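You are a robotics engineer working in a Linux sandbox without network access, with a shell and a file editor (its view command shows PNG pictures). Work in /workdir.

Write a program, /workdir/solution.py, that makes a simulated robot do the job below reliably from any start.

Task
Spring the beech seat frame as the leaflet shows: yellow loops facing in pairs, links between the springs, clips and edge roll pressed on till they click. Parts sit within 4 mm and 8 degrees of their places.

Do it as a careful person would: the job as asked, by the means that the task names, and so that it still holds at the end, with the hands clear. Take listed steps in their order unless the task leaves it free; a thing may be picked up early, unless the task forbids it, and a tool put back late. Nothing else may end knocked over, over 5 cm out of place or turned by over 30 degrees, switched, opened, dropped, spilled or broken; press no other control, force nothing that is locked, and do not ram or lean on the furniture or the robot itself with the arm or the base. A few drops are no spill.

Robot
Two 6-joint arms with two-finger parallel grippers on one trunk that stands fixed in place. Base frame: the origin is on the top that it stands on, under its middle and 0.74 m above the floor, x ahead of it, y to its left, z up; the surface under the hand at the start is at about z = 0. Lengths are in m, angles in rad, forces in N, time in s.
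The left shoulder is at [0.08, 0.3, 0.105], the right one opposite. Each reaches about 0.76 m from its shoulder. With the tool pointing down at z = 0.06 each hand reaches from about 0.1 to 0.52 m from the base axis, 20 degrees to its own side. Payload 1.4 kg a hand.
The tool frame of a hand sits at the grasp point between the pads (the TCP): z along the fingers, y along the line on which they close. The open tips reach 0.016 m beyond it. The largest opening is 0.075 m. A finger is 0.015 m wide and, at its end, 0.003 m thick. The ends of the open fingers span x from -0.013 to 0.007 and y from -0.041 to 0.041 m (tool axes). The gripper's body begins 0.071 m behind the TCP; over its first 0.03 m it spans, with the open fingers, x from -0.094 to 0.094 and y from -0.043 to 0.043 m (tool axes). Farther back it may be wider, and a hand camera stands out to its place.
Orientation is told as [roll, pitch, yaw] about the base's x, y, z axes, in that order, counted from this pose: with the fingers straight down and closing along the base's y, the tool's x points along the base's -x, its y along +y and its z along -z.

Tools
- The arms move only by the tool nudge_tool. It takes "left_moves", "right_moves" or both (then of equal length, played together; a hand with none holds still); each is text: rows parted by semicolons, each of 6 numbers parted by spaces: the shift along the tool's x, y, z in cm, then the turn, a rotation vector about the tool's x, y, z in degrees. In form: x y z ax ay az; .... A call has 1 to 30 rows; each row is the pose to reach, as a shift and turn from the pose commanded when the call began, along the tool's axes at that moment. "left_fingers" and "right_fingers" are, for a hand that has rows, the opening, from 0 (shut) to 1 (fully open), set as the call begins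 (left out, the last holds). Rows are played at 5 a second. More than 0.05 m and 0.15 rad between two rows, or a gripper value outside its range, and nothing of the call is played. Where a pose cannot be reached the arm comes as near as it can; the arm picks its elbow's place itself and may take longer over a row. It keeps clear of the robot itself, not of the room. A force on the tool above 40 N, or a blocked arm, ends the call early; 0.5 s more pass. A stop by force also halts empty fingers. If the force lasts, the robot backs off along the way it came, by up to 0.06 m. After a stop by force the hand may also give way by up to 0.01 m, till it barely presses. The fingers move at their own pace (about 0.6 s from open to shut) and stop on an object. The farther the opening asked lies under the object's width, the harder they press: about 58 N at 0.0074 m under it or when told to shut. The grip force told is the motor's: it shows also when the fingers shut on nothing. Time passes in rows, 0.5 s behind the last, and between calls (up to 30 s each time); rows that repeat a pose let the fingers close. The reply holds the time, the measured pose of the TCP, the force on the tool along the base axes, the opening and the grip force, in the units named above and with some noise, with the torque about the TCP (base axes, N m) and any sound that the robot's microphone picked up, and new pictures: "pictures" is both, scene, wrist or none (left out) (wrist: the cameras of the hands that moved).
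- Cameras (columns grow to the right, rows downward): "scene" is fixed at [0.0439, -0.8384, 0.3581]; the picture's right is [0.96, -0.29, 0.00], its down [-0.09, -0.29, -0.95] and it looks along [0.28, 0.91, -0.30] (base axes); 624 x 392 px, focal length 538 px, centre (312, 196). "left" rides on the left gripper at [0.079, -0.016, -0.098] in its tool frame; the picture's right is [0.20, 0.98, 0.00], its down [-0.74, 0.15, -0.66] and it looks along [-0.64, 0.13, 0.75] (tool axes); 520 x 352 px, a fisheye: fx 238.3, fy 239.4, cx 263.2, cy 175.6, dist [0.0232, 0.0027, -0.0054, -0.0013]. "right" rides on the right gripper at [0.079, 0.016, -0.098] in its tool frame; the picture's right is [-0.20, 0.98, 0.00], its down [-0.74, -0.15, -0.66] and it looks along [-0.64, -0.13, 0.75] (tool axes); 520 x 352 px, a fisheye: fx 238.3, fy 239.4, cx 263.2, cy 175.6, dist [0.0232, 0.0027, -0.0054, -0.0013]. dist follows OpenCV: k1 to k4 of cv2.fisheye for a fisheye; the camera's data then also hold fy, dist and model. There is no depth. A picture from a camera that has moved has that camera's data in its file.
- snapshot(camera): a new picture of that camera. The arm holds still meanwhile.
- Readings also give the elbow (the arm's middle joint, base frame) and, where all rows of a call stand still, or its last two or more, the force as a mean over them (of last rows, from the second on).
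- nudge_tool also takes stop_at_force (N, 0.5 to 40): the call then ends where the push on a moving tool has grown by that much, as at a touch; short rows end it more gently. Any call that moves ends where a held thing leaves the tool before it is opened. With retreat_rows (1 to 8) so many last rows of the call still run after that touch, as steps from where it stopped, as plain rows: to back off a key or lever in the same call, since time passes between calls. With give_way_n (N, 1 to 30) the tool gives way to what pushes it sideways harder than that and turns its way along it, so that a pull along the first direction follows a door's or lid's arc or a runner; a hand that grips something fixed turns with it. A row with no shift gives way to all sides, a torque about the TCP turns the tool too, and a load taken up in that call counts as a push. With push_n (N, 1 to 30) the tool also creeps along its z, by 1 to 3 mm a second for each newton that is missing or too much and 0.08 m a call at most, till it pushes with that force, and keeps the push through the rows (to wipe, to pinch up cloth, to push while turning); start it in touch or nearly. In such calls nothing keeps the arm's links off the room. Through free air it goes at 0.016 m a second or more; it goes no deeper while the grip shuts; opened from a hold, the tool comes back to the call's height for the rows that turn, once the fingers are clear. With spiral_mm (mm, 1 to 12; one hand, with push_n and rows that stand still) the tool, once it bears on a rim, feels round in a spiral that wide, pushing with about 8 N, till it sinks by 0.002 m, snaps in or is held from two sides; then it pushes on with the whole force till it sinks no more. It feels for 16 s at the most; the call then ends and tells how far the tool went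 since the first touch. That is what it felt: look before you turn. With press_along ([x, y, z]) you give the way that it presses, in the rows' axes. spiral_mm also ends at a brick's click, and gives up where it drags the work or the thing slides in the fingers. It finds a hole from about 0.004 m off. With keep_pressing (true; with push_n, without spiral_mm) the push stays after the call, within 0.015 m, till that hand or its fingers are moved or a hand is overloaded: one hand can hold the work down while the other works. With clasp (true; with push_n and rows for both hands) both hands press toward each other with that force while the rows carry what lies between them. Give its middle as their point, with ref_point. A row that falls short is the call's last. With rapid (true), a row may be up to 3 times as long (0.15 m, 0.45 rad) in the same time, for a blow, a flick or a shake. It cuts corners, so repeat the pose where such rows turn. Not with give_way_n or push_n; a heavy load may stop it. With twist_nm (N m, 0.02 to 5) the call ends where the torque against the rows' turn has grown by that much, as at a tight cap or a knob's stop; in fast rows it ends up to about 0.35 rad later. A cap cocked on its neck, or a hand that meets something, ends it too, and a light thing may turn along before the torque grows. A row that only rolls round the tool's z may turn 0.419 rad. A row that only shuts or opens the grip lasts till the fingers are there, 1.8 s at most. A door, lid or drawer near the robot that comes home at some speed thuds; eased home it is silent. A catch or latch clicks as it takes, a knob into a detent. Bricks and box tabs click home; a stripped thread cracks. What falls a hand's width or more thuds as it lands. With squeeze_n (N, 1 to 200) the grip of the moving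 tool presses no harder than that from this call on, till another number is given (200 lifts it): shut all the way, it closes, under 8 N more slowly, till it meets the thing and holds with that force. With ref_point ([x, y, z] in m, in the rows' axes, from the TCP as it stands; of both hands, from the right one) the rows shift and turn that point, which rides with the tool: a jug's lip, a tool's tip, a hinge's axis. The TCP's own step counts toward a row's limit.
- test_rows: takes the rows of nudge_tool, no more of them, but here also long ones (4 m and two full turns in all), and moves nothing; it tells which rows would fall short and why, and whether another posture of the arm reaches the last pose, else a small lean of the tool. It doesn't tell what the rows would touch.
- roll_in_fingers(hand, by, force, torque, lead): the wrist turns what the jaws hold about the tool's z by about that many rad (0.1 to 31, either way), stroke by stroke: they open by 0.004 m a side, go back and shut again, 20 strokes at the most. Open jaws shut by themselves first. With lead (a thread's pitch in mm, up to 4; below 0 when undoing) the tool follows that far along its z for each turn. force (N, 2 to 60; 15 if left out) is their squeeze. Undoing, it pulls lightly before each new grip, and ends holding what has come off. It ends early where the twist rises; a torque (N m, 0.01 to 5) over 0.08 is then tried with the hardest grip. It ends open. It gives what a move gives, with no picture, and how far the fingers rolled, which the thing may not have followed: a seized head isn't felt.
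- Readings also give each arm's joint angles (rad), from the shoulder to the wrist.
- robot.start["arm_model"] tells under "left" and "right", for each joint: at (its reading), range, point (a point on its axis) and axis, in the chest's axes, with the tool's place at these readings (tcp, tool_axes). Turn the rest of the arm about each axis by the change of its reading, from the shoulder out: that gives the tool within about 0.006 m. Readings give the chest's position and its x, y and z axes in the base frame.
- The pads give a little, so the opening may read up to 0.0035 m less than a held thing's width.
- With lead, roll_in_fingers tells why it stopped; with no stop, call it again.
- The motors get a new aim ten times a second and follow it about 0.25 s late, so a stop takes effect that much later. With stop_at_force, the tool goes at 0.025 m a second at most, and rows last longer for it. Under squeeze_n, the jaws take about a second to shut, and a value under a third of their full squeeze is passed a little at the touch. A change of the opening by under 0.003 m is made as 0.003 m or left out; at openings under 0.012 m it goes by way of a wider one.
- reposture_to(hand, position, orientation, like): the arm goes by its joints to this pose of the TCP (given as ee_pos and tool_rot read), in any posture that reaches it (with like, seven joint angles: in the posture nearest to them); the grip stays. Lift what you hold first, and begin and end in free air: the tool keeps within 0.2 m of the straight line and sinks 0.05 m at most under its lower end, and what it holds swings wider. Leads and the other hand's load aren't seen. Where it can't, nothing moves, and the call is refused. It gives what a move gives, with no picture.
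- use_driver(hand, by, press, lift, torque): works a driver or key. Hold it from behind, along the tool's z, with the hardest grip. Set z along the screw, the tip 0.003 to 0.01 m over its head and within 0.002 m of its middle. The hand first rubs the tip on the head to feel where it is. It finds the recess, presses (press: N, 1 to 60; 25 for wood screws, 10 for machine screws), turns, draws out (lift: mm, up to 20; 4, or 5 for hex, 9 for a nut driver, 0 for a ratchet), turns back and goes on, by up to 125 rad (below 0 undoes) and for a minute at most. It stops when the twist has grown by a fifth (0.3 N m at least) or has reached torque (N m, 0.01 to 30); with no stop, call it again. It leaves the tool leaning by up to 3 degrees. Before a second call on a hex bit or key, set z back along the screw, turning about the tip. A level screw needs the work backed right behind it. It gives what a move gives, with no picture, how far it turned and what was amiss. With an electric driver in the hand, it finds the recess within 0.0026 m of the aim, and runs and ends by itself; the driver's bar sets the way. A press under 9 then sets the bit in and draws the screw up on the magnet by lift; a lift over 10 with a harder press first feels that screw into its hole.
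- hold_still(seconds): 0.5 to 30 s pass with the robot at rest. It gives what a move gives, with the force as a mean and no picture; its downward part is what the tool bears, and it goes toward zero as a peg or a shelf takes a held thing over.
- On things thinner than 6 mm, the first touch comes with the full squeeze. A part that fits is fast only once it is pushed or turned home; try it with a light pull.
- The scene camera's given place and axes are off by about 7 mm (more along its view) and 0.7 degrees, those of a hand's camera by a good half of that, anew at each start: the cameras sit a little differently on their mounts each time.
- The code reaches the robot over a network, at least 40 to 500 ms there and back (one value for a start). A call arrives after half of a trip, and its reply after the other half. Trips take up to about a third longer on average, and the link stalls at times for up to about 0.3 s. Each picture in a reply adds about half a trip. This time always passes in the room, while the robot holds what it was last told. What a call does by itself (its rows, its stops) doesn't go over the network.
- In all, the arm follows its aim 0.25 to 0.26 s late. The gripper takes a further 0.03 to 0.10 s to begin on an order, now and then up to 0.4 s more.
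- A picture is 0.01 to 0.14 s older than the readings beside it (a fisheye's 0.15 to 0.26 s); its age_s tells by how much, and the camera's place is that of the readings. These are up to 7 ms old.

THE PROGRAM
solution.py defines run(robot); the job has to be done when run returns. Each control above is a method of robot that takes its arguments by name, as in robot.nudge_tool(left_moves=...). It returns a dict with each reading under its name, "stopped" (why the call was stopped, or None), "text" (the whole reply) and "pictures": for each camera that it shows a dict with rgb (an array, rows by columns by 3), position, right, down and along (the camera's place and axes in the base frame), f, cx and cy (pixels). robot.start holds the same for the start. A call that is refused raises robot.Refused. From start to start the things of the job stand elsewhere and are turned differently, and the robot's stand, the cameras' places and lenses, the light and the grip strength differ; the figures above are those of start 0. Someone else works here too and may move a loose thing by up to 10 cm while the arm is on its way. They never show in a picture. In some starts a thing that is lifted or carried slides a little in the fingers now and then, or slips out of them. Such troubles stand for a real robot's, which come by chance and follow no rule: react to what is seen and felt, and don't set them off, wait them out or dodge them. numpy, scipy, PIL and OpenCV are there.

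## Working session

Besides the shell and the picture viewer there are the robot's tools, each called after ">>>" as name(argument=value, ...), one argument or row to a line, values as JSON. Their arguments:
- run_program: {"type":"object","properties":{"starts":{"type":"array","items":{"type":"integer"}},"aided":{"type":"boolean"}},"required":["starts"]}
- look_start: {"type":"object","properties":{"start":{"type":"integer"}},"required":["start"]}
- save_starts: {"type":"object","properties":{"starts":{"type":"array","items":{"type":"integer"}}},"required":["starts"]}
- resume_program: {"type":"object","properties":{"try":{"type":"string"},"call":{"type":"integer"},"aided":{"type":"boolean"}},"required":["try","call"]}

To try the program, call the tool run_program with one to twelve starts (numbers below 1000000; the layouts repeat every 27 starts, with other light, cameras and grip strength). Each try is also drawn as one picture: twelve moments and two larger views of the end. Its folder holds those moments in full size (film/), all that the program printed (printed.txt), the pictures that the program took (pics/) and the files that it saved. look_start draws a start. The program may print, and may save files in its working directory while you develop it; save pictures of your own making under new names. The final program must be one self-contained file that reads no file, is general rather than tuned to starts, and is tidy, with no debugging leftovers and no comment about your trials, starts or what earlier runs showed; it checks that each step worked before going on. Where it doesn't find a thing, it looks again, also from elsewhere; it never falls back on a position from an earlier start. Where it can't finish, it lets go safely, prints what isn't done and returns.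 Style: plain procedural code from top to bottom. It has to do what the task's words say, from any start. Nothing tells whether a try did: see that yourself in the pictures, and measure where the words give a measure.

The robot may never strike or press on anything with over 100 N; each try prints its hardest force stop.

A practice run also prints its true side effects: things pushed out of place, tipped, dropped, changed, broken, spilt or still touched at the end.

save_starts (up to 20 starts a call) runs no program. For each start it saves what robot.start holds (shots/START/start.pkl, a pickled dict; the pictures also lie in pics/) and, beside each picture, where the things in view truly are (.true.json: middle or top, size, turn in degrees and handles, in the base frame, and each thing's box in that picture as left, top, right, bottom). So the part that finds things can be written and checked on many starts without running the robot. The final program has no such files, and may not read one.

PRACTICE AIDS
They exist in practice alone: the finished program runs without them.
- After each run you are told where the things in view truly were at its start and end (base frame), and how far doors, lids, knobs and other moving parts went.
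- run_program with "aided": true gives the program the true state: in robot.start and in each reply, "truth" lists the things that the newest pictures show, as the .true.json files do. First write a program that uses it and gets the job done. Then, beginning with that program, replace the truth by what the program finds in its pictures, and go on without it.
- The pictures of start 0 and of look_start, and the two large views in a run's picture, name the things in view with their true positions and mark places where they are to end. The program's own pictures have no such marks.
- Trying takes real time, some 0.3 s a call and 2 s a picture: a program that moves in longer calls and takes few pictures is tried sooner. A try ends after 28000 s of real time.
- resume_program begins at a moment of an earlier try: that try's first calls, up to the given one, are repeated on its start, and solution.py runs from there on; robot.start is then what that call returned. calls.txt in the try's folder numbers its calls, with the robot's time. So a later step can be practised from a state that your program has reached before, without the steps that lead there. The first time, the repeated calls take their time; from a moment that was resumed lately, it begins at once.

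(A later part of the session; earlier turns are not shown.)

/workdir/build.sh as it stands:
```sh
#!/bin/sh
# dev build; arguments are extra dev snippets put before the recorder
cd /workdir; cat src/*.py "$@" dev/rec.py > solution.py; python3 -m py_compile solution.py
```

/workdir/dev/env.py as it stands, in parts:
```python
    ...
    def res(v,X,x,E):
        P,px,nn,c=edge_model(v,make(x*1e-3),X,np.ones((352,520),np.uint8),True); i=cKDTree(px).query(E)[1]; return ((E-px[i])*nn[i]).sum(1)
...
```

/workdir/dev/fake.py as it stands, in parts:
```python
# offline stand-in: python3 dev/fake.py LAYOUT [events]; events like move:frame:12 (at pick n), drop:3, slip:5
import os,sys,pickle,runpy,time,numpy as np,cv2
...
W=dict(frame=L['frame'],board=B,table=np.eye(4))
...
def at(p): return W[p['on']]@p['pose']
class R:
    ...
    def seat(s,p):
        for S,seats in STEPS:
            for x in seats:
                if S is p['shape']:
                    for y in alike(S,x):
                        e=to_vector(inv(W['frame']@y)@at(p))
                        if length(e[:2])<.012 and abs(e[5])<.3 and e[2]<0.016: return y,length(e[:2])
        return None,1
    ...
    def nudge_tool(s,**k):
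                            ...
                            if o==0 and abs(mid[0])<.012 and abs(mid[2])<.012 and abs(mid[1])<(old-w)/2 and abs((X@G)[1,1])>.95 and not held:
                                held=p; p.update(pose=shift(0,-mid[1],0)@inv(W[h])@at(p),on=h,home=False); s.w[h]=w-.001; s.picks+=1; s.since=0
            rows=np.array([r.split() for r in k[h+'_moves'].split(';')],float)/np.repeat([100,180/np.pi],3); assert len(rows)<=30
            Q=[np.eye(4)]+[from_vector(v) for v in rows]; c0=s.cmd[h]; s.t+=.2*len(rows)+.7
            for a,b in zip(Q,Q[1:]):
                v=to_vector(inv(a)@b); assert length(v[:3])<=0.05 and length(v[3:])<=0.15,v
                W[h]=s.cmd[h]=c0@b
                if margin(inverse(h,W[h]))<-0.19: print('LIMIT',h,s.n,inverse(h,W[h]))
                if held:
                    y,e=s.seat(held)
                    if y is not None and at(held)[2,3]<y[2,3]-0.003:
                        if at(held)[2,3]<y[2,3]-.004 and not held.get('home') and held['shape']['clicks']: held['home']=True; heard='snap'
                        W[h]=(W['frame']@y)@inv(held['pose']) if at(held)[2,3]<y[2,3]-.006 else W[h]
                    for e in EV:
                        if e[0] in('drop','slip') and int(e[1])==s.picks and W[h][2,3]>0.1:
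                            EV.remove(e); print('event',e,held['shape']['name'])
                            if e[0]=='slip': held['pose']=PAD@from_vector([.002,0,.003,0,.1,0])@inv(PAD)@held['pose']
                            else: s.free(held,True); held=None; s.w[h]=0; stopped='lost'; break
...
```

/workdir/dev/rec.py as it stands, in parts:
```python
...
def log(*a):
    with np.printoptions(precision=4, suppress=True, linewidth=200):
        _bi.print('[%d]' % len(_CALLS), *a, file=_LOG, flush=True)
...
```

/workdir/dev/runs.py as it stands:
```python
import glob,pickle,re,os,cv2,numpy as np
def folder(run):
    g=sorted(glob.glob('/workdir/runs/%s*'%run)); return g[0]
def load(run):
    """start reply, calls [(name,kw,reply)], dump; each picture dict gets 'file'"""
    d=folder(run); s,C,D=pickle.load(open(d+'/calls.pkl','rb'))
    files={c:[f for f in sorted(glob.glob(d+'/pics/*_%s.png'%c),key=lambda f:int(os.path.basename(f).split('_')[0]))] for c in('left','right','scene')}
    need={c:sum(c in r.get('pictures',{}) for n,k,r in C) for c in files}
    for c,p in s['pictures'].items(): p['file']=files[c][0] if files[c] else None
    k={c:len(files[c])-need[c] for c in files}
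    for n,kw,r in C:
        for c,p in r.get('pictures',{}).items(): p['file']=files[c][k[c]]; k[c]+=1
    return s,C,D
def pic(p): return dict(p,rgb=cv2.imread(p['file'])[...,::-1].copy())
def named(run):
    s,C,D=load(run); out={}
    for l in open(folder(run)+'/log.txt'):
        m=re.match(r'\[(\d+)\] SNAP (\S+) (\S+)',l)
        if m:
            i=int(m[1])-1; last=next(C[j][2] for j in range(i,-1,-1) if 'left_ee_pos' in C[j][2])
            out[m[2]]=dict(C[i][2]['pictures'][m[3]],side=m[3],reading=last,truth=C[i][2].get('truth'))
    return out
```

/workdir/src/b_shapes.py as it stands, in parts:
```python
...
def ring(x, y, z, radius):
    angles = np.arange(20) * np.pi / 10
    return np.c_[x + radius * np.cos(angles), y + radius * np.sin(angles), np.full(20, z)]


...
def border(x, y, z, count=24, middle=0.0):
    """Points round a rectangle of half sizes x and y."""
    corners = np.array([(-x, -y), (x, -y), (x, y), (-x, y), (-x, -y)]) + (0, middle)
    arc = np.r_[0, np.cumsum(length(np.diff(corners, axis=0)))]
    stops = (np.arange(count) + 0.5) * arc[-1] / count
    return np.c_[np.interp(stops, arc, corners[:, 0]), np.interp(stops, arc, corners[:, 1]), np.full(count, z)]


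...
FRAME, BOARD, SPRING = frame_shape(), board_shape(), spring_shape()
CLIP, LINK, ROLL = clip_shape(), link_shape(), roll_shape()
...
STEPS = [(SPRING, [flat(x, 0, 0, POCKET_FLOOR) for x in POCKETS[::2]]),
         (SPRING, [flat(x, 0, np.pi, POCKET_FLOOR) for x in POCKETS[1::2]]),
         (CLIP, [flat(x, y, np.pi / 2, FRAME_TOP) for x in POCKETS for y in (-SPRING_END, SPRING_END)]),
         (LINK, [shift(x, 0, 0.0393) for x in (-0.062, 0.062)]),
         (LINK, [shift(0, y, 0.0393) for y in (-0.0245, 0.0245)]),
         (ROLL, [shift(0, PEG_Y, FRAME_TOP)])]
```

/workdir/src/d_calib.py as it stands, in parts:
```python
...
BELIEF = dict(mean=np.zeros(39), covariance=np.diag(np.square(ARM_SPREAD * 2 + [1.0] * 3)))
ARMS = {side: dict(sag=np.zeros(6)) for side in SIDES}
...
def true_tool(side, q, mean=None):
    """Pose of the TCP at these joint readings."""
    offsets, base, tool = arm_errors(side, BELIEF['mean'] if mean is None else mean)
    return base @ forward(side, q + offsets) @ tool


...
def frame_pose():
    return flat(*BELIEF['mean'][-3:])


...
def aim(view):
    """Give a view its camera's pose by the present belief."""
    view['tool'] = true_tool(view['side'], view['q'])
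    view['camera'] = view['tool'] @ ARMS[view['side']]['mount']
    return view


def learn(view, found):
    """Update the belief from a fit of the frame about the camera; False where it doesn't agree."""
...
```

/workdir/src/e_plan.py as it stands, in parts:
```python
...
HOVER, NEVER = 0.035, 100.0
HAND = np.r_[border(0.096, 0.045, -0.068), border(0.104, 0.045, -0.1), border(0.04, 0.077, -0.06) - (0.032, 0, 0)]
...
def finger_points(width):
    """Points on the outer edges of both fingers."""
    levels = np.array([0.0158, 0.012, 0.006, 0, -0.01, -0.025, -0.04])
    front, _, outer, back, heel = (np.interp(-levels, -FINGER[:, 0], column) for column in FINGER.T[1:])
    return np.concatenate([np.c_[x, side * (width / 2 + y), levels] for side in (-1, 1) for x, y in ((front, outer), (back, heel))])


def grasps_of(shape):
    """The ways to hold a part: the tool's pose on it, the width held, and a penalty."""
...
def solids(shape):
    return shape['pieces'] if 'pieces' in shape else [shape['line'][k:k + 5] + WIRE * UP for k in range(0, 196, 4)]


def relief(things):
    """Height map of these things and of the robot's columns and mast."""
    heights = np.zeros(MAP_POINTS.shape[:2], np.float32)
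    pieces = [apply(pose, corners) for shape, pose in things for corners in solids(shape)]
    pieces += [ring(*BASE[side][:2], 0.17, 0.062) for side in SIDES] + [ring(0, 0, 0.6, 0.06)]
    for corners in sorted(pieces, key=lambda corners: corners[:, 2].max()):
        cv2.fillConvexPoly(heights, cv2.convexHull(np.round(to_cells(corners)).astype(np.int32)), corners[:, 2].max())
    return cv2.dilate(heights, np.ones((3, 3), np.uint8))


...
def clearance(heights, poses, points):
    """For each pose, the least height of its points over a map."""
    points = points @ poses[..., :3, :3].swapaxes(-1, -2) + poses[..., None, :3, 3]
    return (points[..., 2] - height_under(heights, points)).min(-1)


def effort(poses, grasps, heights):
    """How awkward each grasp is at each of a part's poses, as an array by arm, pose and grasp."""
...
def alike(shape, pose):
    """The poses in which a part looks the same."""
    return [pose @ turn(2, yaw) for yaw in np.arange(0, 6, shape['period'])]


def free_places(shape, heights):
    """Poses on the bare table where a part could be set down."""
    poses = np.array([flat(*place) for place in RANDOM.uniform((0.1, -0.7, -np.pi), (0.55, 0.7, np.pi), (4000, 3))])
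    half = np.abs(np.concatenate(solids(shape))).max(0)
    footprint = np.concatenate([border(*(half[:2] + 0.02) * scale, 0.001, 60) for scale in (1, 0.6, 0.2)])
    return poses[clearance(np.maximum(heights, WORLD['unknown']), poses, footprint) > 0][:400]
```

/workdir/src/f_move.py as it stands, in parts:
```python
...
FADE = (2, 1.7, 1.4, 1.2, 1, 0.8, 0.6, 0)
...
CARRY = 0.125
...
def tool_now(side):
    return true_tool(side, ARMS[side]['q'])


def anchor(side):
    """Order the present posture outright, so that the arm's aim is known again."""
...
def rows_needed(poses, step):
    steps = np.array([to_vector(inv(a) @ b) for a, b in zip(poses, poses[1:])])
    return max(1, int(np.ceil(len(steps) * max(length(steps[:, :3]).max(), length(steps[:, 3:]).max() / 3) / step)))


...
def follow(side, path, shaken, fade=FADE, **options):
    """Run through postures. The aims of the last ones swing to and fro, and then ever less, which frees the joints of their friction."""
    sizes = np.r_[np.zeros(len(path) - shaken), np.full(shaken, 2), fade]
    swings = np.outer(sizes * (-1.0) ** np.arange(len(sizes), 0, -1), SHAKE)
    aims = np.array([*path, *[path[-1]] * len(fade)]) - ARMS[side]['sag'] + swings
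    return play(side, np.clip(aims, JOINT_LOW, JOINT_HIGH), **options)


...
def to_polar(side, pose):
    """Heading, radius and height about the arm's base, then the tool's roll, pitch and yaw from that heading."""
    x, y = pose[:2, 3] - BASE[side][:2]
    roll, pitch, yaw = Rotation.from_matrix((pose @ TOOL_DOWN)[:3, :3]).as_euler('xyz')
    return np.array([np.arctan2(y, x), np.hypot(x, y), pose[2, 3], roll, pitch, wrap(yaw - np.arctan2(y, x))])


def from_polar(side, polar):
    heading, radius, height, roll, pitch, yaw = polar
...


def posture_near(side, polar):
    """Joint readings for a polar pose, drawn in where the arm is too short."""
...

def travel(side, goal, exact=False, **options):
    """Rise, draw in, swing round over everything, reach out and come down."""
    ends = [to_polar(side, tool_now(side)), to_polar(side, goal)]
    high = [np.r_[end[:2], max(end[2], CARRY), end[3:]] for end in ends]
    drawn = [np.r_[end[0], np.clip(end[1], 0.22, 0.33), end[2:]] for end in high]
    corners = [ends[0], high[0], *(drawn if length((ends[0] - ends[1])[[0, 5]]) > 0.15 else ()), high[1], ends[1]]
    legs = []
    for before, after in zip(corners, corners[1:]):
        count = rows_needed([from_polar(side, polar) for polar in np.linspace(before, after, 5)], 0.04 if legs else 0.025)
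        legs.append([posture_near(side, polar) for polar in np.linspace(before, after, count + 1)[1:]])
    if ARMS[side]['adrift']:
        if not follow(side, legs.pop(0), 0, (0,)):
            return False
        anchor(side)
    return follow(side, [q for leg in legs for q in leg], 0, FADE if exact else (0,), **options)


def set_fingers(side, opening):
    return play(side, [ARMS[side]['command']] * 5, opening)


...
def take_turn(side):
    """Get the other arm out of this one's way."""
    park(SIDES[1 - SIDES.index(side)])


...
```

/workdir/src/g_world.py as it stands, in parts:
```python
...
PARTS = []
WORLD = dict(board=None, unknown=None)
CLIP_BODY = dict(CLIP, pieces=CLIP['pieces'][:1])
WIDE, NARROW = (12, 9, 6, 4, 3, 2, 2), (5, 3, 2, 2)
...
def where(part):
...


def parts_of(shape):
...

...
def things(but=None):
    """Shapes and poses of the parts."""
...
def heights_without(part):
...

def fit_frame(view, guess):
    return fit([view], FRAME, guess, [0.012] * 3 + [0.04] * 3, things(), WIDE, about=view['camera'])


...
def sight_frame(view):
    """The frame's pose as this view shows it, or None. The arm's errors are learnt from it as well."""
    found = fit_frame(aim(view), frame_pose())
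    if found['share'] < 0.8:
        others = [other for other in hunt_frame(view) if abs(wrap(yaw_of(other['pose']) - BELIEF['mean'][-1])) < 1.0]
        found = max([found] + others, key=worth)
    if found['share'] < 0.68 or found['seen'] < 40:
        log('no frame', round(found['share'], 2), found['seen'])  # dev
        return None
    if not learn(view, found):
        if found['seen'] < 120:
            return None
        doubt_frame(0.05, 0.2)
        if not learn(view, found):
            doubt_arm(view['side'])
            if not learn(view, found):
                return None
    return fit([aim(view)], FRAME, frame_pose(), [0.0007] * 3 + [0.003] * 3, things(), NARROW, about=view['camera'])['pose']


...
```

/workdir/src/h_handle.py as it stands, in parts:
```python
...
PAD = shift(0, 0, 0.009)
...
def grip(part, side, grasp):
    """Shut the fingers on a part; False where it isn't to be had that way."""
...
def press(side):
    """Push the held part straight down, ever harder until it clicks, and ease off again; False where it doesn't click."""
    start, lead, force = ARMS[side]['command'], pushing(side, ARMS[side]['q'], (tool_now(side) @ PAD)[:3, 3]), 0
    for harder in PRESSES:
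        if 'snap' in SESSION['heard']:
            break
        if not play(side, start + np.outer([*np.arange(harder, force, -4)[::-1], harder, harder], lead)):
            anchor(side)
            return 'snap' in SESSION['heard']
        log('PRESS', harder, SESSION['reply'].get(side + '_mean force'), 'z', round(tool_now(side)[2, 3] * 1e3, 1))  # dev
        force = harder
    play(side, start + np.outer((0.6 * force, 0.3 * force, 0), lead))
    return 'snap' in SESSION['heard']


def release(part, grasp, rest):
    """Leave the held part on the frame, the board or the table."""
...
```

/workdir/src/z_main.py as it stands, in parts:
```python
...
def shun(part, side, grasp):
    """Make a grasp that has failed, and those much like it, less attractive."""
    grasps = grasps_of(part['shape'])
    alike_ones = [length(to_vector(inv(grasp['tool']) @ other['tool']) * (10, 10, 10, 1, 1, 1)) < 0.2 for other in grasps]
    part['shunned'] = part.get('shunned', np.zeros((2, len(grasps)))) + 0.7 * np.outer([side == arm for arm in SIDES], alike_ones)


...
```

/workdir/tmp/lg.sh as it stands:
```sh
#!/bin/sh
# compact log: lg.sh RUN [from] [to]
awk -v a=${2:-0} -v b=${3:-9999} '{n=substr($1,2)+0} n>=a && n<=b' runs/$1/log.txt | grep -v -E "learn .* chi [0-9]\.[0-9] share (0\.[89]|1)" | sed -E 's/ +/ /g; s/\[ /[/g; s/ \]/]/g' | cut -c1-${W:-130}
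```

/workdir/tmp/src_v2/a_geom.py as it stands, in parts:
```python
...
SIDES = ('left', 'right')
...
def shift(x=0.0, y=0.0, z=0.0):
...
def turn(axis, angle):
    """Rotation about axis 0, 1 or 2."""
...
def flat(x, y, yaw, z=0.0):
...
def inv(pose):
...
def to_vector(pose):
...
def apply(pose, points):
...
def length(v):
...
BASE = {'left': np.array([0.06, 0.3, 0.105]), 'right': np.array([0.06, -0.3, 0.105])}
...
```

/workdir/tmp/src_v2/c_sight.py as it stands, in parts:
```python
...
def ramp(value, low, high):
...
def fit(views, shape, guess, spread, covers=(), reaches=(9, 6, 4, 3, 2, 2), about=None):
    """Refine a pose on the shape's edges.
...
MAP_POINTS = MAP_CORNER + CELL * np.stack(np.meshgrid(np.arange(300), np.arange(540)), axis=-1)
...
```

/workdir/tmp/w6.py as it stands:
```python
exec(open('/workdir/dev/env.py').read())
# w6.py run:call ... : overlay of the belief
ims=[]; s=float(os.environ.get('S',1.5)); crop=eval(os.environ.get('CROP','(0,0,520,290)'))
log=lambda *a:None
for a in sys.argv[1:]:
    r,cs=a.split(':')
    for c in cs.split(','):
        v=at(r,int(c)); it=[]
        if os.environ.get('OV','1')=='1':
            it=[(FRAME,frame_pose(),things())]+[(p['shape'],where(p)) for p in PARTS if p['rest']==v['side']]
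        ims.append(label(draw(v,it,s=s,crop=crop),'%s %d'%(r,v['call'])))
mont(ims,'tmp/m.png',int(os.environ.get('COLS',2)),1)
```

```bash
cd /workdir; tail -3 runs/021_start6/log.txt | cut -c1-400; grep -E "found edge" runs/021_start18/log.txt; python3 tmp/r1.py 021_start6 44 49 | tail -22;  grep -h "leant" runs/0*/log.txt | cut -c1-150 | head
```

```text
[52] held (0.92, 123, [0.0, -0.1, -0.0, 0.8, -4.9, 0.6])
[52] ALIGN depth 7.3 [-1.2  0.3  4.7 -2.4 -7.8 -1.3] [0. 0.]
[54] TEXT ["right hand out of reach, approached as far as the arm can: row 6 (row 6: the arm would meet the robot's body; short by 0.013 m and 0.052 rad)", 'heard: snap'] None
[36]   found edge roll [ 0.271 -0.067  0.048] 0.94 1.0
[38]   found edge roll [ 0.272 -0.067  0.045] 0.88 0.97
    [0.95 0.38 1.6  0.89 1.82 0.98] [0.3  0.02 0.06] hand 0.087 part low 0.035 clear 0.035
    [0.96 0.4  1.57 0.93 1.83 1.  ] [0.3  0.02 0.06] hand 0.088 part low 0.036 clear 0.036
call 48 17 t 130.2 F [1.2, 4.9, 1.9]
    [0.96 0.4  1.49 1.02 1.83 1.  ] [0.3  0.02 0.08] hand 0.109 part low 0.055 clear 0.055
    [0.95 0.4  1.29 1.21 1.83 1.  ] [0.3  0.02 0.13] hand 0.157 part low 0.104 clear 0.104
    [0.96 0.13 1.65 1.13 1.83 1.  ] [ 0.26 -0.04  0.13] hand 0.138 part low 0.104 clear 0.073
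    [1.02 0.1  1.68 1.08 1.8  0.83] [ 0.24 -0.02  0.13] hand 0.131 part low 0.104 clear 0.073
    [1.08 0.08 1.71 1.03 1.75 0.65] [ 0.22 -0.01  0.13] hand 0.131 part low 0.105 clear 0.085
    [1.14 0.06 1.73 0.99 1.7  0.49] [ 0.2  -0.    0.13] hand 0.131 part low 0.105 clear 0.073
    [1.2  0.04 1.74 0.97 1.64 0.32] [0.18 0.01 0.13] hand 0.131 part low 0.105 clear 0.105
    [1.26 0.03 1.75 0.95 1.58 0.15] [0.16 0.01 0.13] hand 0.131 part low 0.105 clear 0.105
    [ 1.32  0.03  1.76  0.95  1.52 -0.02] [0.14 0.02 0.13] hand -0.417 part low 0.105 clear 0.073
call 49 17 t 134.2 F [0.1, 5.6, 1.5]
    [ 1.35  0.03  1.76  0.95  1.49 -0.1 ] [0.13 0.02 0.13] hand -0.421 part low 0.105 clear 0.074
    [ 1.38  0.15  1.61  0.97  1.46 -0.18] [0.12 0.06 0.13] hand -0.421 part low 0.105 clear -0.064
    [ 1.38  0.43  1.25  1.06  1.46 -0.18] [0.13 0.12 0.13] hand 0.147 part low 0.105 clear 0.074
    [ 1.39  0.82  0.59  1.32  1.46 -0.17] [0.15 0.19 0.13] hand 0.053 part low 0.105 clear 0.073
    [ 1.39  0.74  0.91  1.09  1.46 -0.17] [0.15 0.19 0.09] hand 0.012 part low 0.065 clear 0.033
    [ 1.38  0.72  0.92  1.08  1.45 -0.18] [0.15 0.19 0.09] hand 0.103 part low 0.069 clear 0.037
    [ 1.38  0.72  0.92  1.08  1.45 -0.18] [0.15 0.19 0.09] hand 0.101 part low 0.068 clear 0.036
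    [ 1.39  0.73  0.92  1.08  1.45 -0.18] [0.15 0.19 0.09] hand 0.100 part low 0.067 clear 0.035
    [ 1.39  0.74  0.91  1.09  1.46 -0.17] [0.15 0.19 0.09] hand 0.012 part low 0.065 clear 0.033
[49] TEXT ['the left upper arm leant on something, up to 5 N'] None
```

```bash
cd /workdir; S=1.2 OV=0 COLS=2 python3 tmp/w6.py 021_start6:50,52; python3 - <<'E'
import cv2,glob,numpy as np
a=cv2.imread('/workdir/tmp/m.png'); fs=sorted(glob.glob('/workdir/runs/021_start6/film/*.png')); print(fs[-4:])
b=np.hstack([cv2.resize(cv2.imread(f),(624,392)) for f in fs[-3:-1]]); w=min(a.shape[1],b.shape[1])
cv2.imwrite('/workdir/tmp/m.png',np.vstack([a[:,:w],b[:,:w]]))
E
```

```text
['/workdir/runs/021_start6/film/08_119s.png', '/workdir/runs/021_start6/film/09_126s.png', '/workdir/runs/021_start6/film/10_142s.png', '/workdir/runs/021_start6/film/11_156s.png']
```

View /workdir/tmp/m.png

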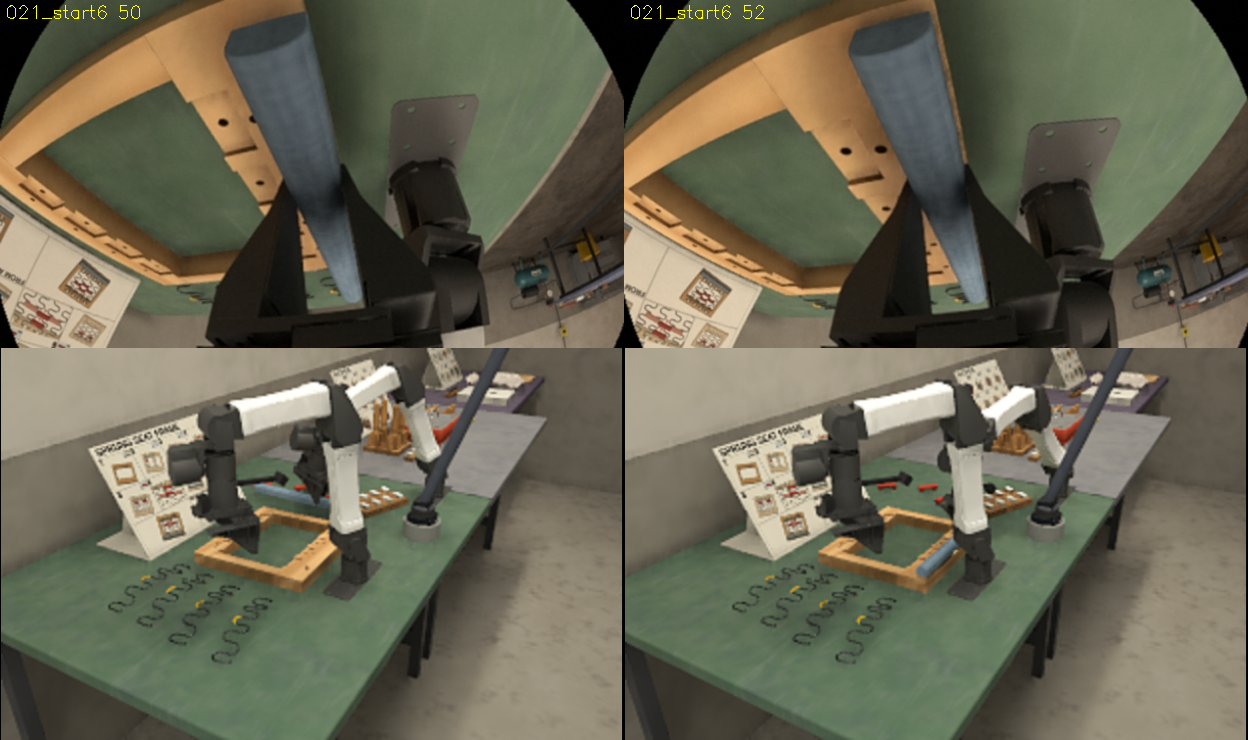

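```bash
cd /workdir
python3 - <<'E'
import pickle,numpy as np
exec(open('/workdir/dev/env.py').read())
L=pickle.load(open('dev/layouts.pkl','rb'))
for k,p in {0:(.483,-.096,.035),1:(.388,.015,0),5:(.401,-.098,3.08),6:(.374,.014,-.04),9:(.4,-.39,.05),18:(.271,-.067,.047)}.items(): L[k]['roll']=[flat(*p)]
L[20]['roll']=[flat(.40,-.03,0)]
pickle.dump(L,open('dev/layouts.pkl','wb'))
E
cat > tmp/mc.py <<'E'
exec(open('/workdir/dev/env.py').read())
L=pickle.load(open('dev/layouts.pkl','rb')); rng=np.random.default_rng(1); WORLD['unknown']=np.zeros(MAP_POINTS.shape[:2],np.float32)
G={S['name']:grasps_of(S) for S in (SPRING,CLIP,LINK,ROLL)}; tot=bad=0
for k in range(27):
    out=[]
    for t in range(9):
        a=rng.uniform(0,6.28); d=rng.uniform(.04,.1)*(t>0); F=shift(d*np.cos(a),min(.05,max(-.05,d*np.sin(a))))@L[k]['frame']@turn(2,rng.normal()*.1*(t>0))
        c=apply(F,border(.16,.15,0,60,-.01))
        if min(length(c[:,:2]-b).min() for b in ((.06,.3),(.06,-.3),(0,0)))<.055: continue
        H=relief([(FRAME,F)]); w=[]
        for S,seats in STEPS:
            for s in seats:
                c=effort([F@x for x in alike(S,s)],G[S['name']],H).min()
                if c>(2.5 if t==0 else NEVER): w.append('%s%.0f'%(S['name'][0],c))
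        tot+=t>0; bad+=bool(w) and t>0
        if w: out.append((t>0,(F[:2,3]-L[k]['frame'][:2,3]).round(2).tolist(),' '.join(w)))
    if out: print(k,out)
print(bad,tot)
E
time python3 tmp/mc.py
```

```text
6 [(False, [0.0, 0.0], 'e4')]
9 [(True, [0.06, 0.01], 'e101'), (True, [0.05, 0.03], 'e101'), (True, [0.09, 0.01], 'e101'), (True, [0.08, 0.05], 'e101')]
13 [(True, [0.08, -0.02], 'c101')]
5 194
real	3m1.875s
user	3m1.127s
sys	0m0.043s
```

```bash
cd /workdir; python3 - <<'E'
def sub(f,a,b,n=1):
    s=open(f).read(); assert s.count(a)>=1,(f,a); open(f,'w').write(s.replace(a,b,n))
M='src/f_move.py'
s=open(M).read(); a=s.index('def travel'); b=s.index('def set_fingers')
s=s[:a]+'''def swing(side, ends, height, radii):
    """Postures between two polar poses, leg by leg: rise, draw in, swing round, reach out and come down."""
    high = [np.r_[end[:2], max(end[2], height), end[3:]] for end in ends]
    drawn = [np.r_[end[0], np.clip(end[1], *radii), end[2:]] for end in high]
    corners = [ends[0], high[0], *(drawn if length((ends[0] - ends[1])[[0, 5]]) > 0.15 else ()), high[1], ends[1]]
    legs = []
    for before, after in zip(corners, corners[1:]):
        count = rows_needed([from_polar(side, polar) for polar in np.linspace(before, after, 5)], 0.04 if legs else 0.025)
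        legs.append([posture_near(side, polar) for polar in np.linspace(before, after, count + 1)[1:]])
    return legs


def clearest_swing(side, goal):
    """The plainest way to a pose on which the hand and its load keep clear of everything."""
    held = next((part for part in PARTS if part['rest'] == side), None)
    heights = np.maximum(heights_without(held), WORLD['unknown'])
    points = np.r_[HAND, finger_points(0.05), apply(held['pose'], footprint(held['shape'], 0.012)) if held else HAND]
    ends, ways = [to_polar(side, tool_now(side)), to_polar(side, goal)], []
    for height in (CARRY, CARRY + 0.06, CARRY + 0.13):
        for radii in ((0.22, 0.33), (0.4, 0.46), (0.18, 0.2)):
            legs = swing(side, ends, height, radii)
            room = clearance(heights, np.array([true_tool(side, q) for leg in legs[1:-1] for q in leg]), points)
            ways.append((ramp(room, 0.025, -0.03).sum() + 0.2 * len(ways), legs))
            if room.min() > 0.025:
                log('swing', len(ways)) if len(ways) > 1 else None  # dev
                return legs
    log('swing tight', np.round([way[0] for way in ways], 1))  # dev
    return min(ways, key=lambda way: way[0])[1]


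def travel(side, goal, exact=False, **options):
    """Go to a pose over the top of everything; False where the robot cut the move short."""
    legs = clearest_swing(side, goal)
    if ARMS[side]['adrift']:
        if not follow(side, legs.pop(0), 0, (0,)):
            return False
        anchor(side)
    return follow(side, [q for leg in legs for q in leg], 0, FADE if exact else (0,), **options)


'''+s[b:]
open(M,'w').write(s)
P='src/e_plan.py'
sub(P,"    pieces += [ring(*BASE[side][:2], 0.17, 0.062) for side in SIDES] + [ring(0, 0, 0.6, 0.06)]",
      "    pieces += [ring(*BASE[side][:2], *size) for side in SIDES for size in ((0.17, 0.062), (0.6, 0.045))] + [ring(0, 0, 0.6, 0.06)]")
sub(P,'''def relief(things):''','''def footprint(shape, spare):
    """Points that cover the underside of a shape and a little more."""
    corners = np.concatenate(solids(shape))
    return np.concatenate([border(*(np.abs(corners[:, :2]).max(0) + spare) * scale, corners[:, 2].min(), 60) for scale in (1, 0.6, 0.2)])


def relief(things):''')
s=open(P).read(); a=s.index("    half = np.abs(np.concatenate(solids(shape))).max(0)")
s=s[:a]+'''    return poses[clearance(np.maximum(heights, WORLD['unknown']), poses, footprint(shape, 0.02) * (1, 1, 0)) >= 0][:400]
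'''
open(P,'w').write(s)
sub('src/g_world.py',"WORLD = dict(board=None, unknown=None)","WORLD = dict(board=None, unknown=np.zeros(MAP_POINTS.shape[:2]))")
sub('src/z_main.py',"(10, 10, 10, 1, 1, 1)) < 0.2 for","(15, 15, 15, 1, 1, 1)) < 0.3 for")
sub('src/z_main.py',"+ 0.7 * np.outer","+ np.outer")
# fake: report scraping of a held part
sub('dev/fake.py',"                if held:\n                    y,e=s.seat(held)","""                if held and len(rows)>8:
                    if not hasattr(s,'H') or s.H[0]!=(s.picks,): s.H=((s.picks,),relief([(FRAME,W['frame']),(BOARD,W['board'])]+[(p['shape'],at(p)) for p in P if p is not held]))
                    c=clearance(s.H[1],at(held),footprint(held['shape'],0)); v2=to_vector(inv(c0@a)@W[h]); mv=length((c0@a)[:2,3]-W[h][:2,3])
                    if c<0 and mv>0.015: print('SCRAPE',held['shape']['name'],s.n,round(c,3),W[h][:3,3].round(2))
                if held:
                    y,e=s.seat(held)""")
E
./build.sh; (python3 dev/fake.py 6 | tail -8; grep -E "swing" /tmp/fake/6/log.txt) > tmp/a.txt & (python3 dev/fake.py 9 | tail -8; grep -E "swing|===== e" /tmp/fake/9/log.txt); wait; cat tmp/a.txt
```

```text
layout 9 in place 17 of 17; picks 18 calls 324 pics 81 sim 734 s, cpu 36 s
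[50] swing 2
[57] swing 4
[292] ===== edge roll right cost 3.9 False width 0.025 lean -0 at [ 0. -0.] [ 0.4   -0.387 -3.085] [ 0.    -0.146]
[306] ===== edge roll right cost 1.4 True width 0.025 lean -15 at [ 0. -0.] [ 0.409 -0.512 -2.011] [ 0.    -0.146]
[311] swing 6
layout 6 in place 17 of 17; picks 19 calls 352 pics 82 sim 832 s, cpu 37 s
[30] swing 2
[33] swing 2
[94] swing 2
[103] swing 5
[121] swing 5
[130] swing 2
[166] swing 2
[174] swing 2
[184] swing 2
[191] swing 2
[200] swing 2
[207] swing 2
[275] swing 2
[280] swing 2
[306] swing 2
[311] swing 2
[338] swing 8
[347] swing 2
```

```bash
cd /workdir; cat > dev/exp1.py <<'E'
STEPS[:] = STEPS[-1:]
ROLL['grips']=[(shift(x),0.025,0) for x in (-0.11,0.11)]
_fill=fill
def fill(shape,seats):
    _fill(shape,seats); part=parts_of(ROLL)[0]
    G=grasps_of(ROLL); C=effort([where(part)],G,heights_without(part))[:,0]
    for sign in (1,-1):
        c=C+100*np.array([(g['tool']@PAD)[0,3]*sign<0 for g in G]); arm,k=np.unravel_index(np.argmin(c),c.shape)
        take_turn(SIDES[arm])
        if grip(part,SIDES[arm],G[k]):
            log('AGAIN',sign,press(SIDES[arm])); release(part,G[k],'frame')
    return True
PRESSES=(8,12,16,20,24,29)
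E
./build.sh dev/exp1.py
```

```text
(no output)
```

>>> run_program(
  starts=[18],
)

```text
start 18: the program ran to its end; ended at 426 s after 212 calls; force stops 0; side effects: none; picture: runs/022_start18/film.png
truly, at the start (base frame, m): beech seat frame middle [0.336, 0.138, 0.022], turned -91.0 degrees; zigzag spring middle [0.269, 0.482, 0.01], turned -4.0 degrees; zigzag spring middle [0.349, 0.482, 0.01], turned 0.0 degrees; zigzag spring middle [0.433, 0.451, 0.01], turned 0.0 degrees; zigzag spring middle [0.507, 0.444, 0.01], turned -5.0 degrees; spring link middle [0.409, -0.17, 0.01], turned -76.0 degrees; spring link middle [0.567, -0.238, 0.01], turned -82.0 degrees; spring link middle [0.535, -0.105, 0.01], turned 72.0 degrees; spring link middle [0.437, -0.337, 0.01], turned -80.0 degrees; spring clip middle [0.193, -0.172, 0.019], turned -66.0 degrees; spring clip middle [0.212, -0.214, 0.019], turned -66.0 degrees; spring clip middle [0.231, -0.256, 0.019], turned -66.0 degrees; spring clip middle [0.25, -0.298, 0.019], turned -66.0 degrees; spring clip middle [0.245, -0.149, 0.019], turned -66.0 degrees; spring clip middle [0.263, -0.191, 0.019], turned -66.0 degrees; spring clip middle [0.282, -0.233, 0.019], turned -66.0 degrees
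truly, at the end (base frame, m): beech seat frame middle [0.334, 0.138, 0.022], turned -91.0 degrees; zigzag spring middle [0.269, 0.482, 0.01], turned -4.0 degrees; zigzag spring middle [0.349, 0.482, 0.01], turned 0.0 degrees; zigzag spring middle [0.433, 0.451, 0.01], turned 0.0 degrees; zigzag spring middle [0.507, 0.444, 0.01], turned -5.0 degrees; spring link middle [0.409, -0.17, 0.01], turned -76.0 degrees; spring link middle [0.535, -0.105, 0.01], turned 72.0 degrees; spring link middle [0.437, -0.337, 0.01], turned -80.0 degrees; spring clip middle [0.193, -0.172, 0.019], turned -66.0 degrees; spring clip middle [0.212, -0.214, 0.019], turned -66.0 degrees; spring clip middle [0.231, -0.256, 0.019], turned -66.0 degrees; spring clip middle [0.25, -0.298, 0.019], turned -66.0 degrees; spring clip middle [0.245, -0.149, 0.019], turned -66.0 degrees; spring clip middle [0.263, -0.191, 0.019], turned -66.0 degrees; spring clip middle [0.282, -0.233, 0.019], turned -66.0 degrees; spring clip middle [0.301, -0.275, 0.019], turned -66.0 degrees
Not done: the edge roll at x = 0.000, y = -0.146 on the frame.
```

```bash
cd /workdir; W=170 tmp/lg.sh 022_start18 37 200 | grep -v held
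```

```text
[38] found edge roll [0.272 -0.067 -3.094] 0.88 1.0
[38] ===== edge roll left cost 0.0 True width 0.025 lean -0 at [0.11 0.] [0.272 -0.067 -3.094] [0. -0.146]
[38] swing tight [1. 10.9 0.8 0.7 9.9 1.1 1.4 5.8 1.7]
[39] swing 2
[42] track edge roll [(0.99, 134, 2)]
[44] GRIP edge roll left off [0. -0.6 -0.3 -0.2 1.3 -3.3] width 0.0254
[45] swing 2
[48] ALIGN depth -22.3 [0.5 -2.2 34.3 -2.8 26.4 5.1] [0. 0.]
[50] ALIGN depth 8.3 [-0.2 -0.4 3.7 9.5 -14.9 0.9] [0. 0.]
[52] PRESS 8 [0.78, -1.17, 7.36] z 52.8
[53] PRESS 12 [1.04, -1.6, 11.17] z 52.3
[54] PRESS 16 [1.05, -2.48, 15.16] z 51.1
[55] PRESS 20 [0.58, -1.26, 18.73] z 50.8
[56] PRESS 24 [1.32, -2.32, 23.35] z 50.3
[57] PRESS 29 [0.32, -2.11, 26.52] z 48.8
[61] relocate 0.93 121 [-0.6 -1.1 -0.3 5.3 -5.7 -4.1]
[61] NOT HOME
[61] ===== edge roll left cost 0.0 True width 0.025 lean -0 at [-0.11 0.] [0.201 0.144 -1.586] [0. -0.146]
[65] relocate 0.87 158 [-0.4 -0.1 0.2 -0.5 42.8 -2.6]
[67] GRIP edge roll left off [-0.1 0.1 0.1 0.7 0.2 -2.8] width 0.0254
[68] PRESS 8 [0.55, 0.09, 7.57] z 55.9
[69] PRESS 12 [2.43, 1.07, 10.69] z 55.6
[70] PRESS 16 [1.7, 1.1, 14.49] z 54.8
[71] PRESS 20 [0.32, 0.71, 17.85] z 54.4
[72] PRESS 24 [1.51, 1.44, 21.39] z 53.9
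[73] PRESS 29 [2.41, 0.21, 25.27] z 52.4
[77] relocate 0.91 156 [1.7 0. -1.2 0.7 10.1 8.5]
[77] NOT HOME
[77] ===== edge roll left cost 0.9 True width 0.025 lean 20 at [-0.11 0.] [0.201 0.143 -1.579] [0. -0.146]
[81] relocate 0.92 164 [-0.2 -0.2 3.4 -12.6 -32.2 -0.1]
[83] GRIP edge roll left off [0.4 -0.2 0.4 0.5 -2.4 -2.2] width 0.0252
[84] PRESS 8 [1.98, -0.82, 7.74] z 57.6
[85] PRESS 12 [0.67, -0.53, 10.36] z 57.4
[86] PRESS 16 [1.03, -0.17, 11.93] z 55.9
[87] PRESS 20 [0.95, -1.04, 14.92] z 55.0
[88] PRESS 24 [4.49, 0.41, 20.04] z 54.9
[89] PRESS 29 [2.4, 0.97, 22.61] z 52.9
[93] relocate 0.9 161 [-1. -0.6 0.1 11.5 6.5 1.6]
[93] NOT HOME
[93] ===== edge roll right cost 0.0 True width 0.025 lean 5 at [0.11 -0.] [0.201 0.143 -1.576] [0. -0.146]
[96] swing 3
[99] relocate 0.91 142 [1.2 -0.1 0.1 -5.9 -5.9 -2.8]
[101] GRIP edge roll right off [-0.8 -0.5 -0.3 2.2 -1.6 0.2] width 0.0254
[102] PRESS 8 [-0.24, -1.53, 5.56] z 54.3
[103] PRESS 12 [-0.74, -1.87, 9.02] z 53.8
[104] PRESS 16 [0.72, 0.77, 14.47] z 52.6
[105] PRESS 20 [0.41, 1.47, 18.49] z 52.2
[106] PRESS 24 [-0.46, -0.72, 21.45] z 51.8
[107] PRESS 29 [-1.33, -2.13, 24.88] z 50.4
[111] relocate 0.89 133 [0.6 0.3 0. -1.9 -2.7 -4.7]
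[111] NOT HOME
[111] ===== edge roll left cost 0.7 True width 0.025 lean 20 at [0.11 0.] [0.2 0.144 -1.582] [0. -0.146]
[111] swing tight [1. 8.9 0.8 0.7 8.5 1.1 1.3 5.2 1.6]
[117] learn left chi 171.7 share 0.77 238
[117] learn left chi 114.1 share 0.77 238
[117] learn left chi 36.8 share 0.77 238
[117] relocate 0.99 136 [-1.4 -2.8 -1. -13.7 -3.1 27.9]
[119] GRIP edge roll left off [-0.8 0.1 -0.2 1.6 -1.8 -2.4] width 0.025
[120] PRESS 8 [0.23, 0.28, 6.72] z 54.9
[121] PRESS 12 [-2.14, -0.14, 9.78] z 54.0
[122] PRESS 16 [0.84, -2.47, 14.06] z 53.2
[123] PRESS 20 [0.8, -2.28, 17.59] z 52.7
[124] PRESS 24 [1.38, -1.98, 20.77] z 51.0
[125] PRESS 29 [1.45, -2.65, 24.43] z 48.5
[129] learn left chi 71.6 share 0.94 296
[129] learn left chi 36.6 share 0.94 296
[129] relocate 0.99 141 [-1.7 2.8 0.8 -8. 2.1 -21.8]
[129] NOT HOME
[129] ===== edge roll left cost 1.0 True width 0.025 lean -0 at [0.11 0.] [0.2 0.147 -1.579] [0. -0.146]
[133] learn left chi 16.3 share 0.99 323
[133] relocate 1.0 135 [0.7 -0.1 -1. -3.2 -8.6 0.1]
[135] GRIP edge roll left off [-0.2 0.5 0.9 0.2 1.3 -1.5] width 0.0254
[136] PRESS 8 [0.04, 0.09, 6.83] z 55.3
[137] PRESS 12 [-0.73, 0.86, 9.8] z 54.7
[138] PRESS 16 [-0.95, 1.65, 13.7] z 53.9
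[139] PRESS 20 [0.56, -1.72, 18.8] z 53.7
[140] PRESS 24 [0.19, -0.45, 21.9] z 53.4
[141] PRESS 29 [-0.6, 0.35, 26.36] z 52.9
[145] relocate 0.95 127 [0.8 -0.9 -1.3 -1. -8.5 -0.6]
[145] NOT HOME
[145] ===== edge roll left cost 0.2 True width 0.025 lean -0 at [-0.11 -0.] [0.201 0.146 -1.593] [0. -0.146]
[150] relocate 0.95 129 [-1.1 0.4 0.4 2.5 -7.9 3.1]
[152] GRIP edge roll left off [0.2 -0.5 1. 1.5 -1.5 -3.6] width 0.0254
[153] PRESS 8 [0.58, -0.14, 7.94] z 51.5
[154] PRESS 12 [1.26, 0.83, 10.89] z 51.2
[155] PRESS 16 [0.95, 0.14, 12.46] z 49.6
[156] PRESS 20 [2.51, 0.24, 17.6] z 49.0
[157] PRESS 24 [3.1, 0.92, 20.65] z 48.6
[158] PRESS 29 [0.85, 0.05, 23.58] z 47.2
[162] relocate 0.94 128 [-1. 0.6 0.6 2.4 -5.1 12.3]
[162] NOT HOME
[162] ===== edge roll left cost 1.0 True width 0.025 lean -0 at [-0.11 0.] [0.199 0.149 -1.57] [0. -0.146]
[167] relocate 0.79 144 [0. 0. -0.8 13.7 49.7 -6.8]
[169] GRIP edge roll left off [-0.4 -0.3 -0.1 1.8 1.6 -2.2] width 0.0254
[170] PRESS 8 [1.09, 0.31, 8.21] z 55.0
[171] PRESS 12 [1.15, -0.06, 10.3] z 54.7
[172] PRESS 16 [0.22, 2.17, 14.53] z 53.8
[173] PRESS 20 [1.48, 0.24, 18.29] z 53.6
[174] PRESS 24 [1.11, -0.96, 21.95] z 52.7
[175] PRESS 29 [1.75, 0.5, 24.83] z 51.4
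[179] relocate 0.8 140 [-0. -0.2 -1.5 -2.4 9.8 2.3]
[179] NOT HOME
[183] relocate 1.0 137 [-0.1 -0.2 2. 0.4 -54.6 4.1]
[185] GRIP edge roll left off [0.1 1. 0.3 -2. -1. -2.9] width 0.0252
[186] PRESS 8 [0.13, -0.15, 6.87] z 56.7
[187] PRESS 12 [-0.59, 0.34, 9.38] z 55.7
[188] PRESS 16 [0.99, -1.79, 15.1] z 55.3
[189] PRESS 20 [-0.18, -1.29, 18.8] z 54.9
[190] PRESS 24 [-0.48, -0.13, 21.63] z 54.4
[191] PRESS 29 [-0.72, 0.36, 24.92] z 52.9
[192] AGAIN 1 False
[198] learn left chi 0.9 share 0.78 522
[198] relocate 0.89 170 [2.6 -1.2 2.2 5.6 36.3 -4.8]
[200] GRIP edge roll left off [0.4 0.3 -0.4 -1.9 1.3 -1.3] width 0.0252
```

```bash
cd /workdir; S=1.2 CROP="(0,0,520,352)" COLS=2 python3 tmp/w6.py 022_start18:117,129; grep -E "^\[(11[0-7])\]" runs/022_start18/log.txt | cut -c1-150
```

```text
[111] learn right chi 4.0 share 0.85 455
[111] relocate 0.89 133 [ 0.6  0.3  0.  -1.9 -2.7 -4.7]
[111] NOT HOME
[111] ===== edge roll left cost 0.7 True width 0.025 lean 20 at [0.11 0.  ] [ 0.2    0.144 -1.582] [ 0.    -0.146]
[111] swing tight [1.  8.9 0.8 0.7 8.5 1.1 1.3 5.2 1.6]
[117] learn left chi 171.7 share 0.77 238
[117] learn left chi 114.1 share 0.77 238
[117] learn left chi 36.8 share 0.77 238
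[117] relocate 0.99 136 [ -1.4  -2.8  -1.  -13.7  -3.1  27.9]
```

View /workdir/tmp/m.png

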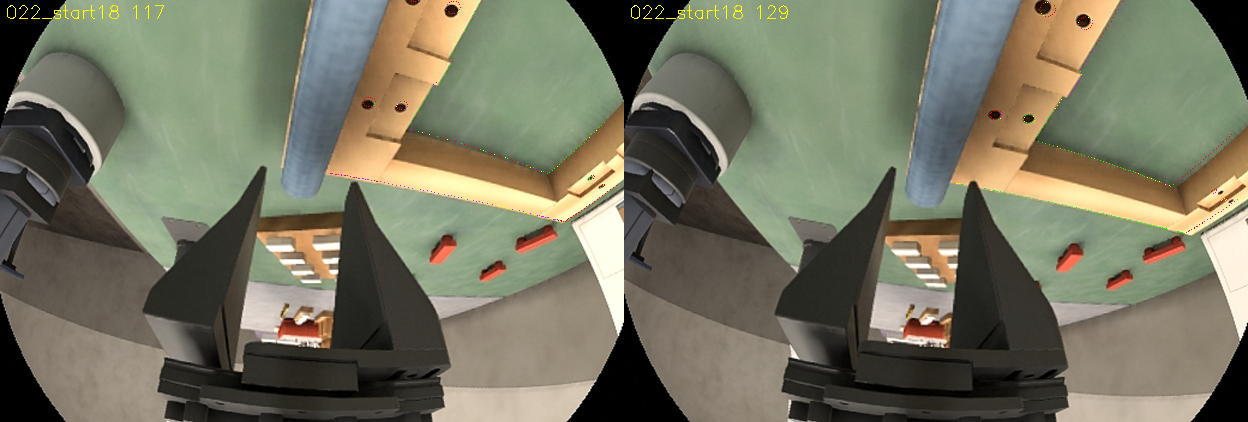

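```bash
cd /workdir; cat > tmp/f1.py <<'E'
exec(open('/workdir/dev/env.py').read())
import re,copy
out=[]
def log(*a): out.append(a)
for r in sys.argv[1:]:
    L=open(f'runs/{r}/log.txt').read()
    calls=sorted(set(int(m[0]) for m in re.findall(r'\[(\d+)\] learn \w+ chi (\S+) share (\S+)',L) if int(m[0])>37 and (float(m[1])>18 or float(m[2])<0.82)))
    for c in calls:
        v=at(r,c); res=[]
        for reaches in (WIDE,NARROW):
            f=fit([aim(v)],FRAME,frame_pose(),[.012]*3+[.04]*3,things(),reaches,about=v['camera']); B=copy.deepcopy(BELIEF); learn(v,f); BELIEF.update(B); res.append(' '.join(map(str,out[-1][2:])))
        print(r,c,*res,sep=' | ')
E
python3 tmp/f1.py 022_start18 020_start0 020_start5 020_start6 | head -50
```

```text
022_start18 | 77 | chi 3.3 share 0.80 459 | chi 3.3 share 0.80 459
022_start18 | 117 | chi 171.7 share 0.77 238 | chi 6.8 share 0.84 263
022_start18 | 129 | chi 71.6 share 0.94 296 | chi 71.5 share 0.94 296
022_start18 | 179 | chi 2.5 share 0.80 457 | chi 2.5 share 0.80 458
022_start18 | 198 | chi 0.9 share 0.78 522 | chi 1.0 share 0.78 523
020_start0 | 177 | chi 21.1 share 0.97 453 | chi 20.8 share 0.98 456
020_start0 | 253 | chi 52.9 share 0.94 295 | chi 52.9 share 0.94 295
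020_start5 | 150 | chi 18.8 share 1.00 202 | chi 18.8 share 1.00 202
020_start5 | 272 | chi 25.8 share 0.93 253 | chi 6.1 share 0.99 272
020_start6 | 69 | chi 2.7 share 0.72 447 | chi 2.9 share 0.72 445
020_start6 | 71 | chi 3.5 share 0.81 507 | chi 3.5 share 0.81 508
020_start6 | 74 | chi 1.1 share 0.73 487 | chi 1.0 share 0.73 488
020_start6 | 273 | chi 20.5 share 0.90 245 | chi 20.8 share 0.90 246
```

```bash
cd /workdir; python3 - <<'E'
def sub(f,a,b,n=1):
    s=open(f).read(); assert s.count(a)>=1,(f,a); open(f,'w').write(s.replace(a,b,n))
G='src/g_world.py'
sub(G,'''def fit_frame(view, guess):
    return fit([view], FRAME, guess, [0.012] * 3 + [0.04] * 3, things(), WIDE, about=view['camera'])''','''def fit_frame(view, guess, reaches=WIDE):
    return fit([view], FRAME, guess, [0.012] * 3 + [0.04] * 3, things(), reaches, about=view['camera'])''')
sub(G,"    found = fit_frame(aim(view), frame_pose())\n","    found = max((fit_frame(aim(view), frame_pose(), reaches) for reaches in (NARROW, WIDE)), key=worth)\n")
sub(G,"if found['share'] < 0.68 or","if found['share'] < 0.63 or")
sub(G,"        if found['seen'] < 120:","        if found['seen'] < 120 or found['share'] < 0.7:")
E
./build.sh; python3 dev/fake.py 3 move:frame:2:0.05:0.02:0.1 slip:6 | tail -3
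```

```text
event ['move', 'frame', '2', '0.05', '0.02', '0.1']
event ['slip', '6'] clip
layout 3 in place 17 of 17; picks 19 calls 343 pics 84 sim 782 s, cpu 43 s
```

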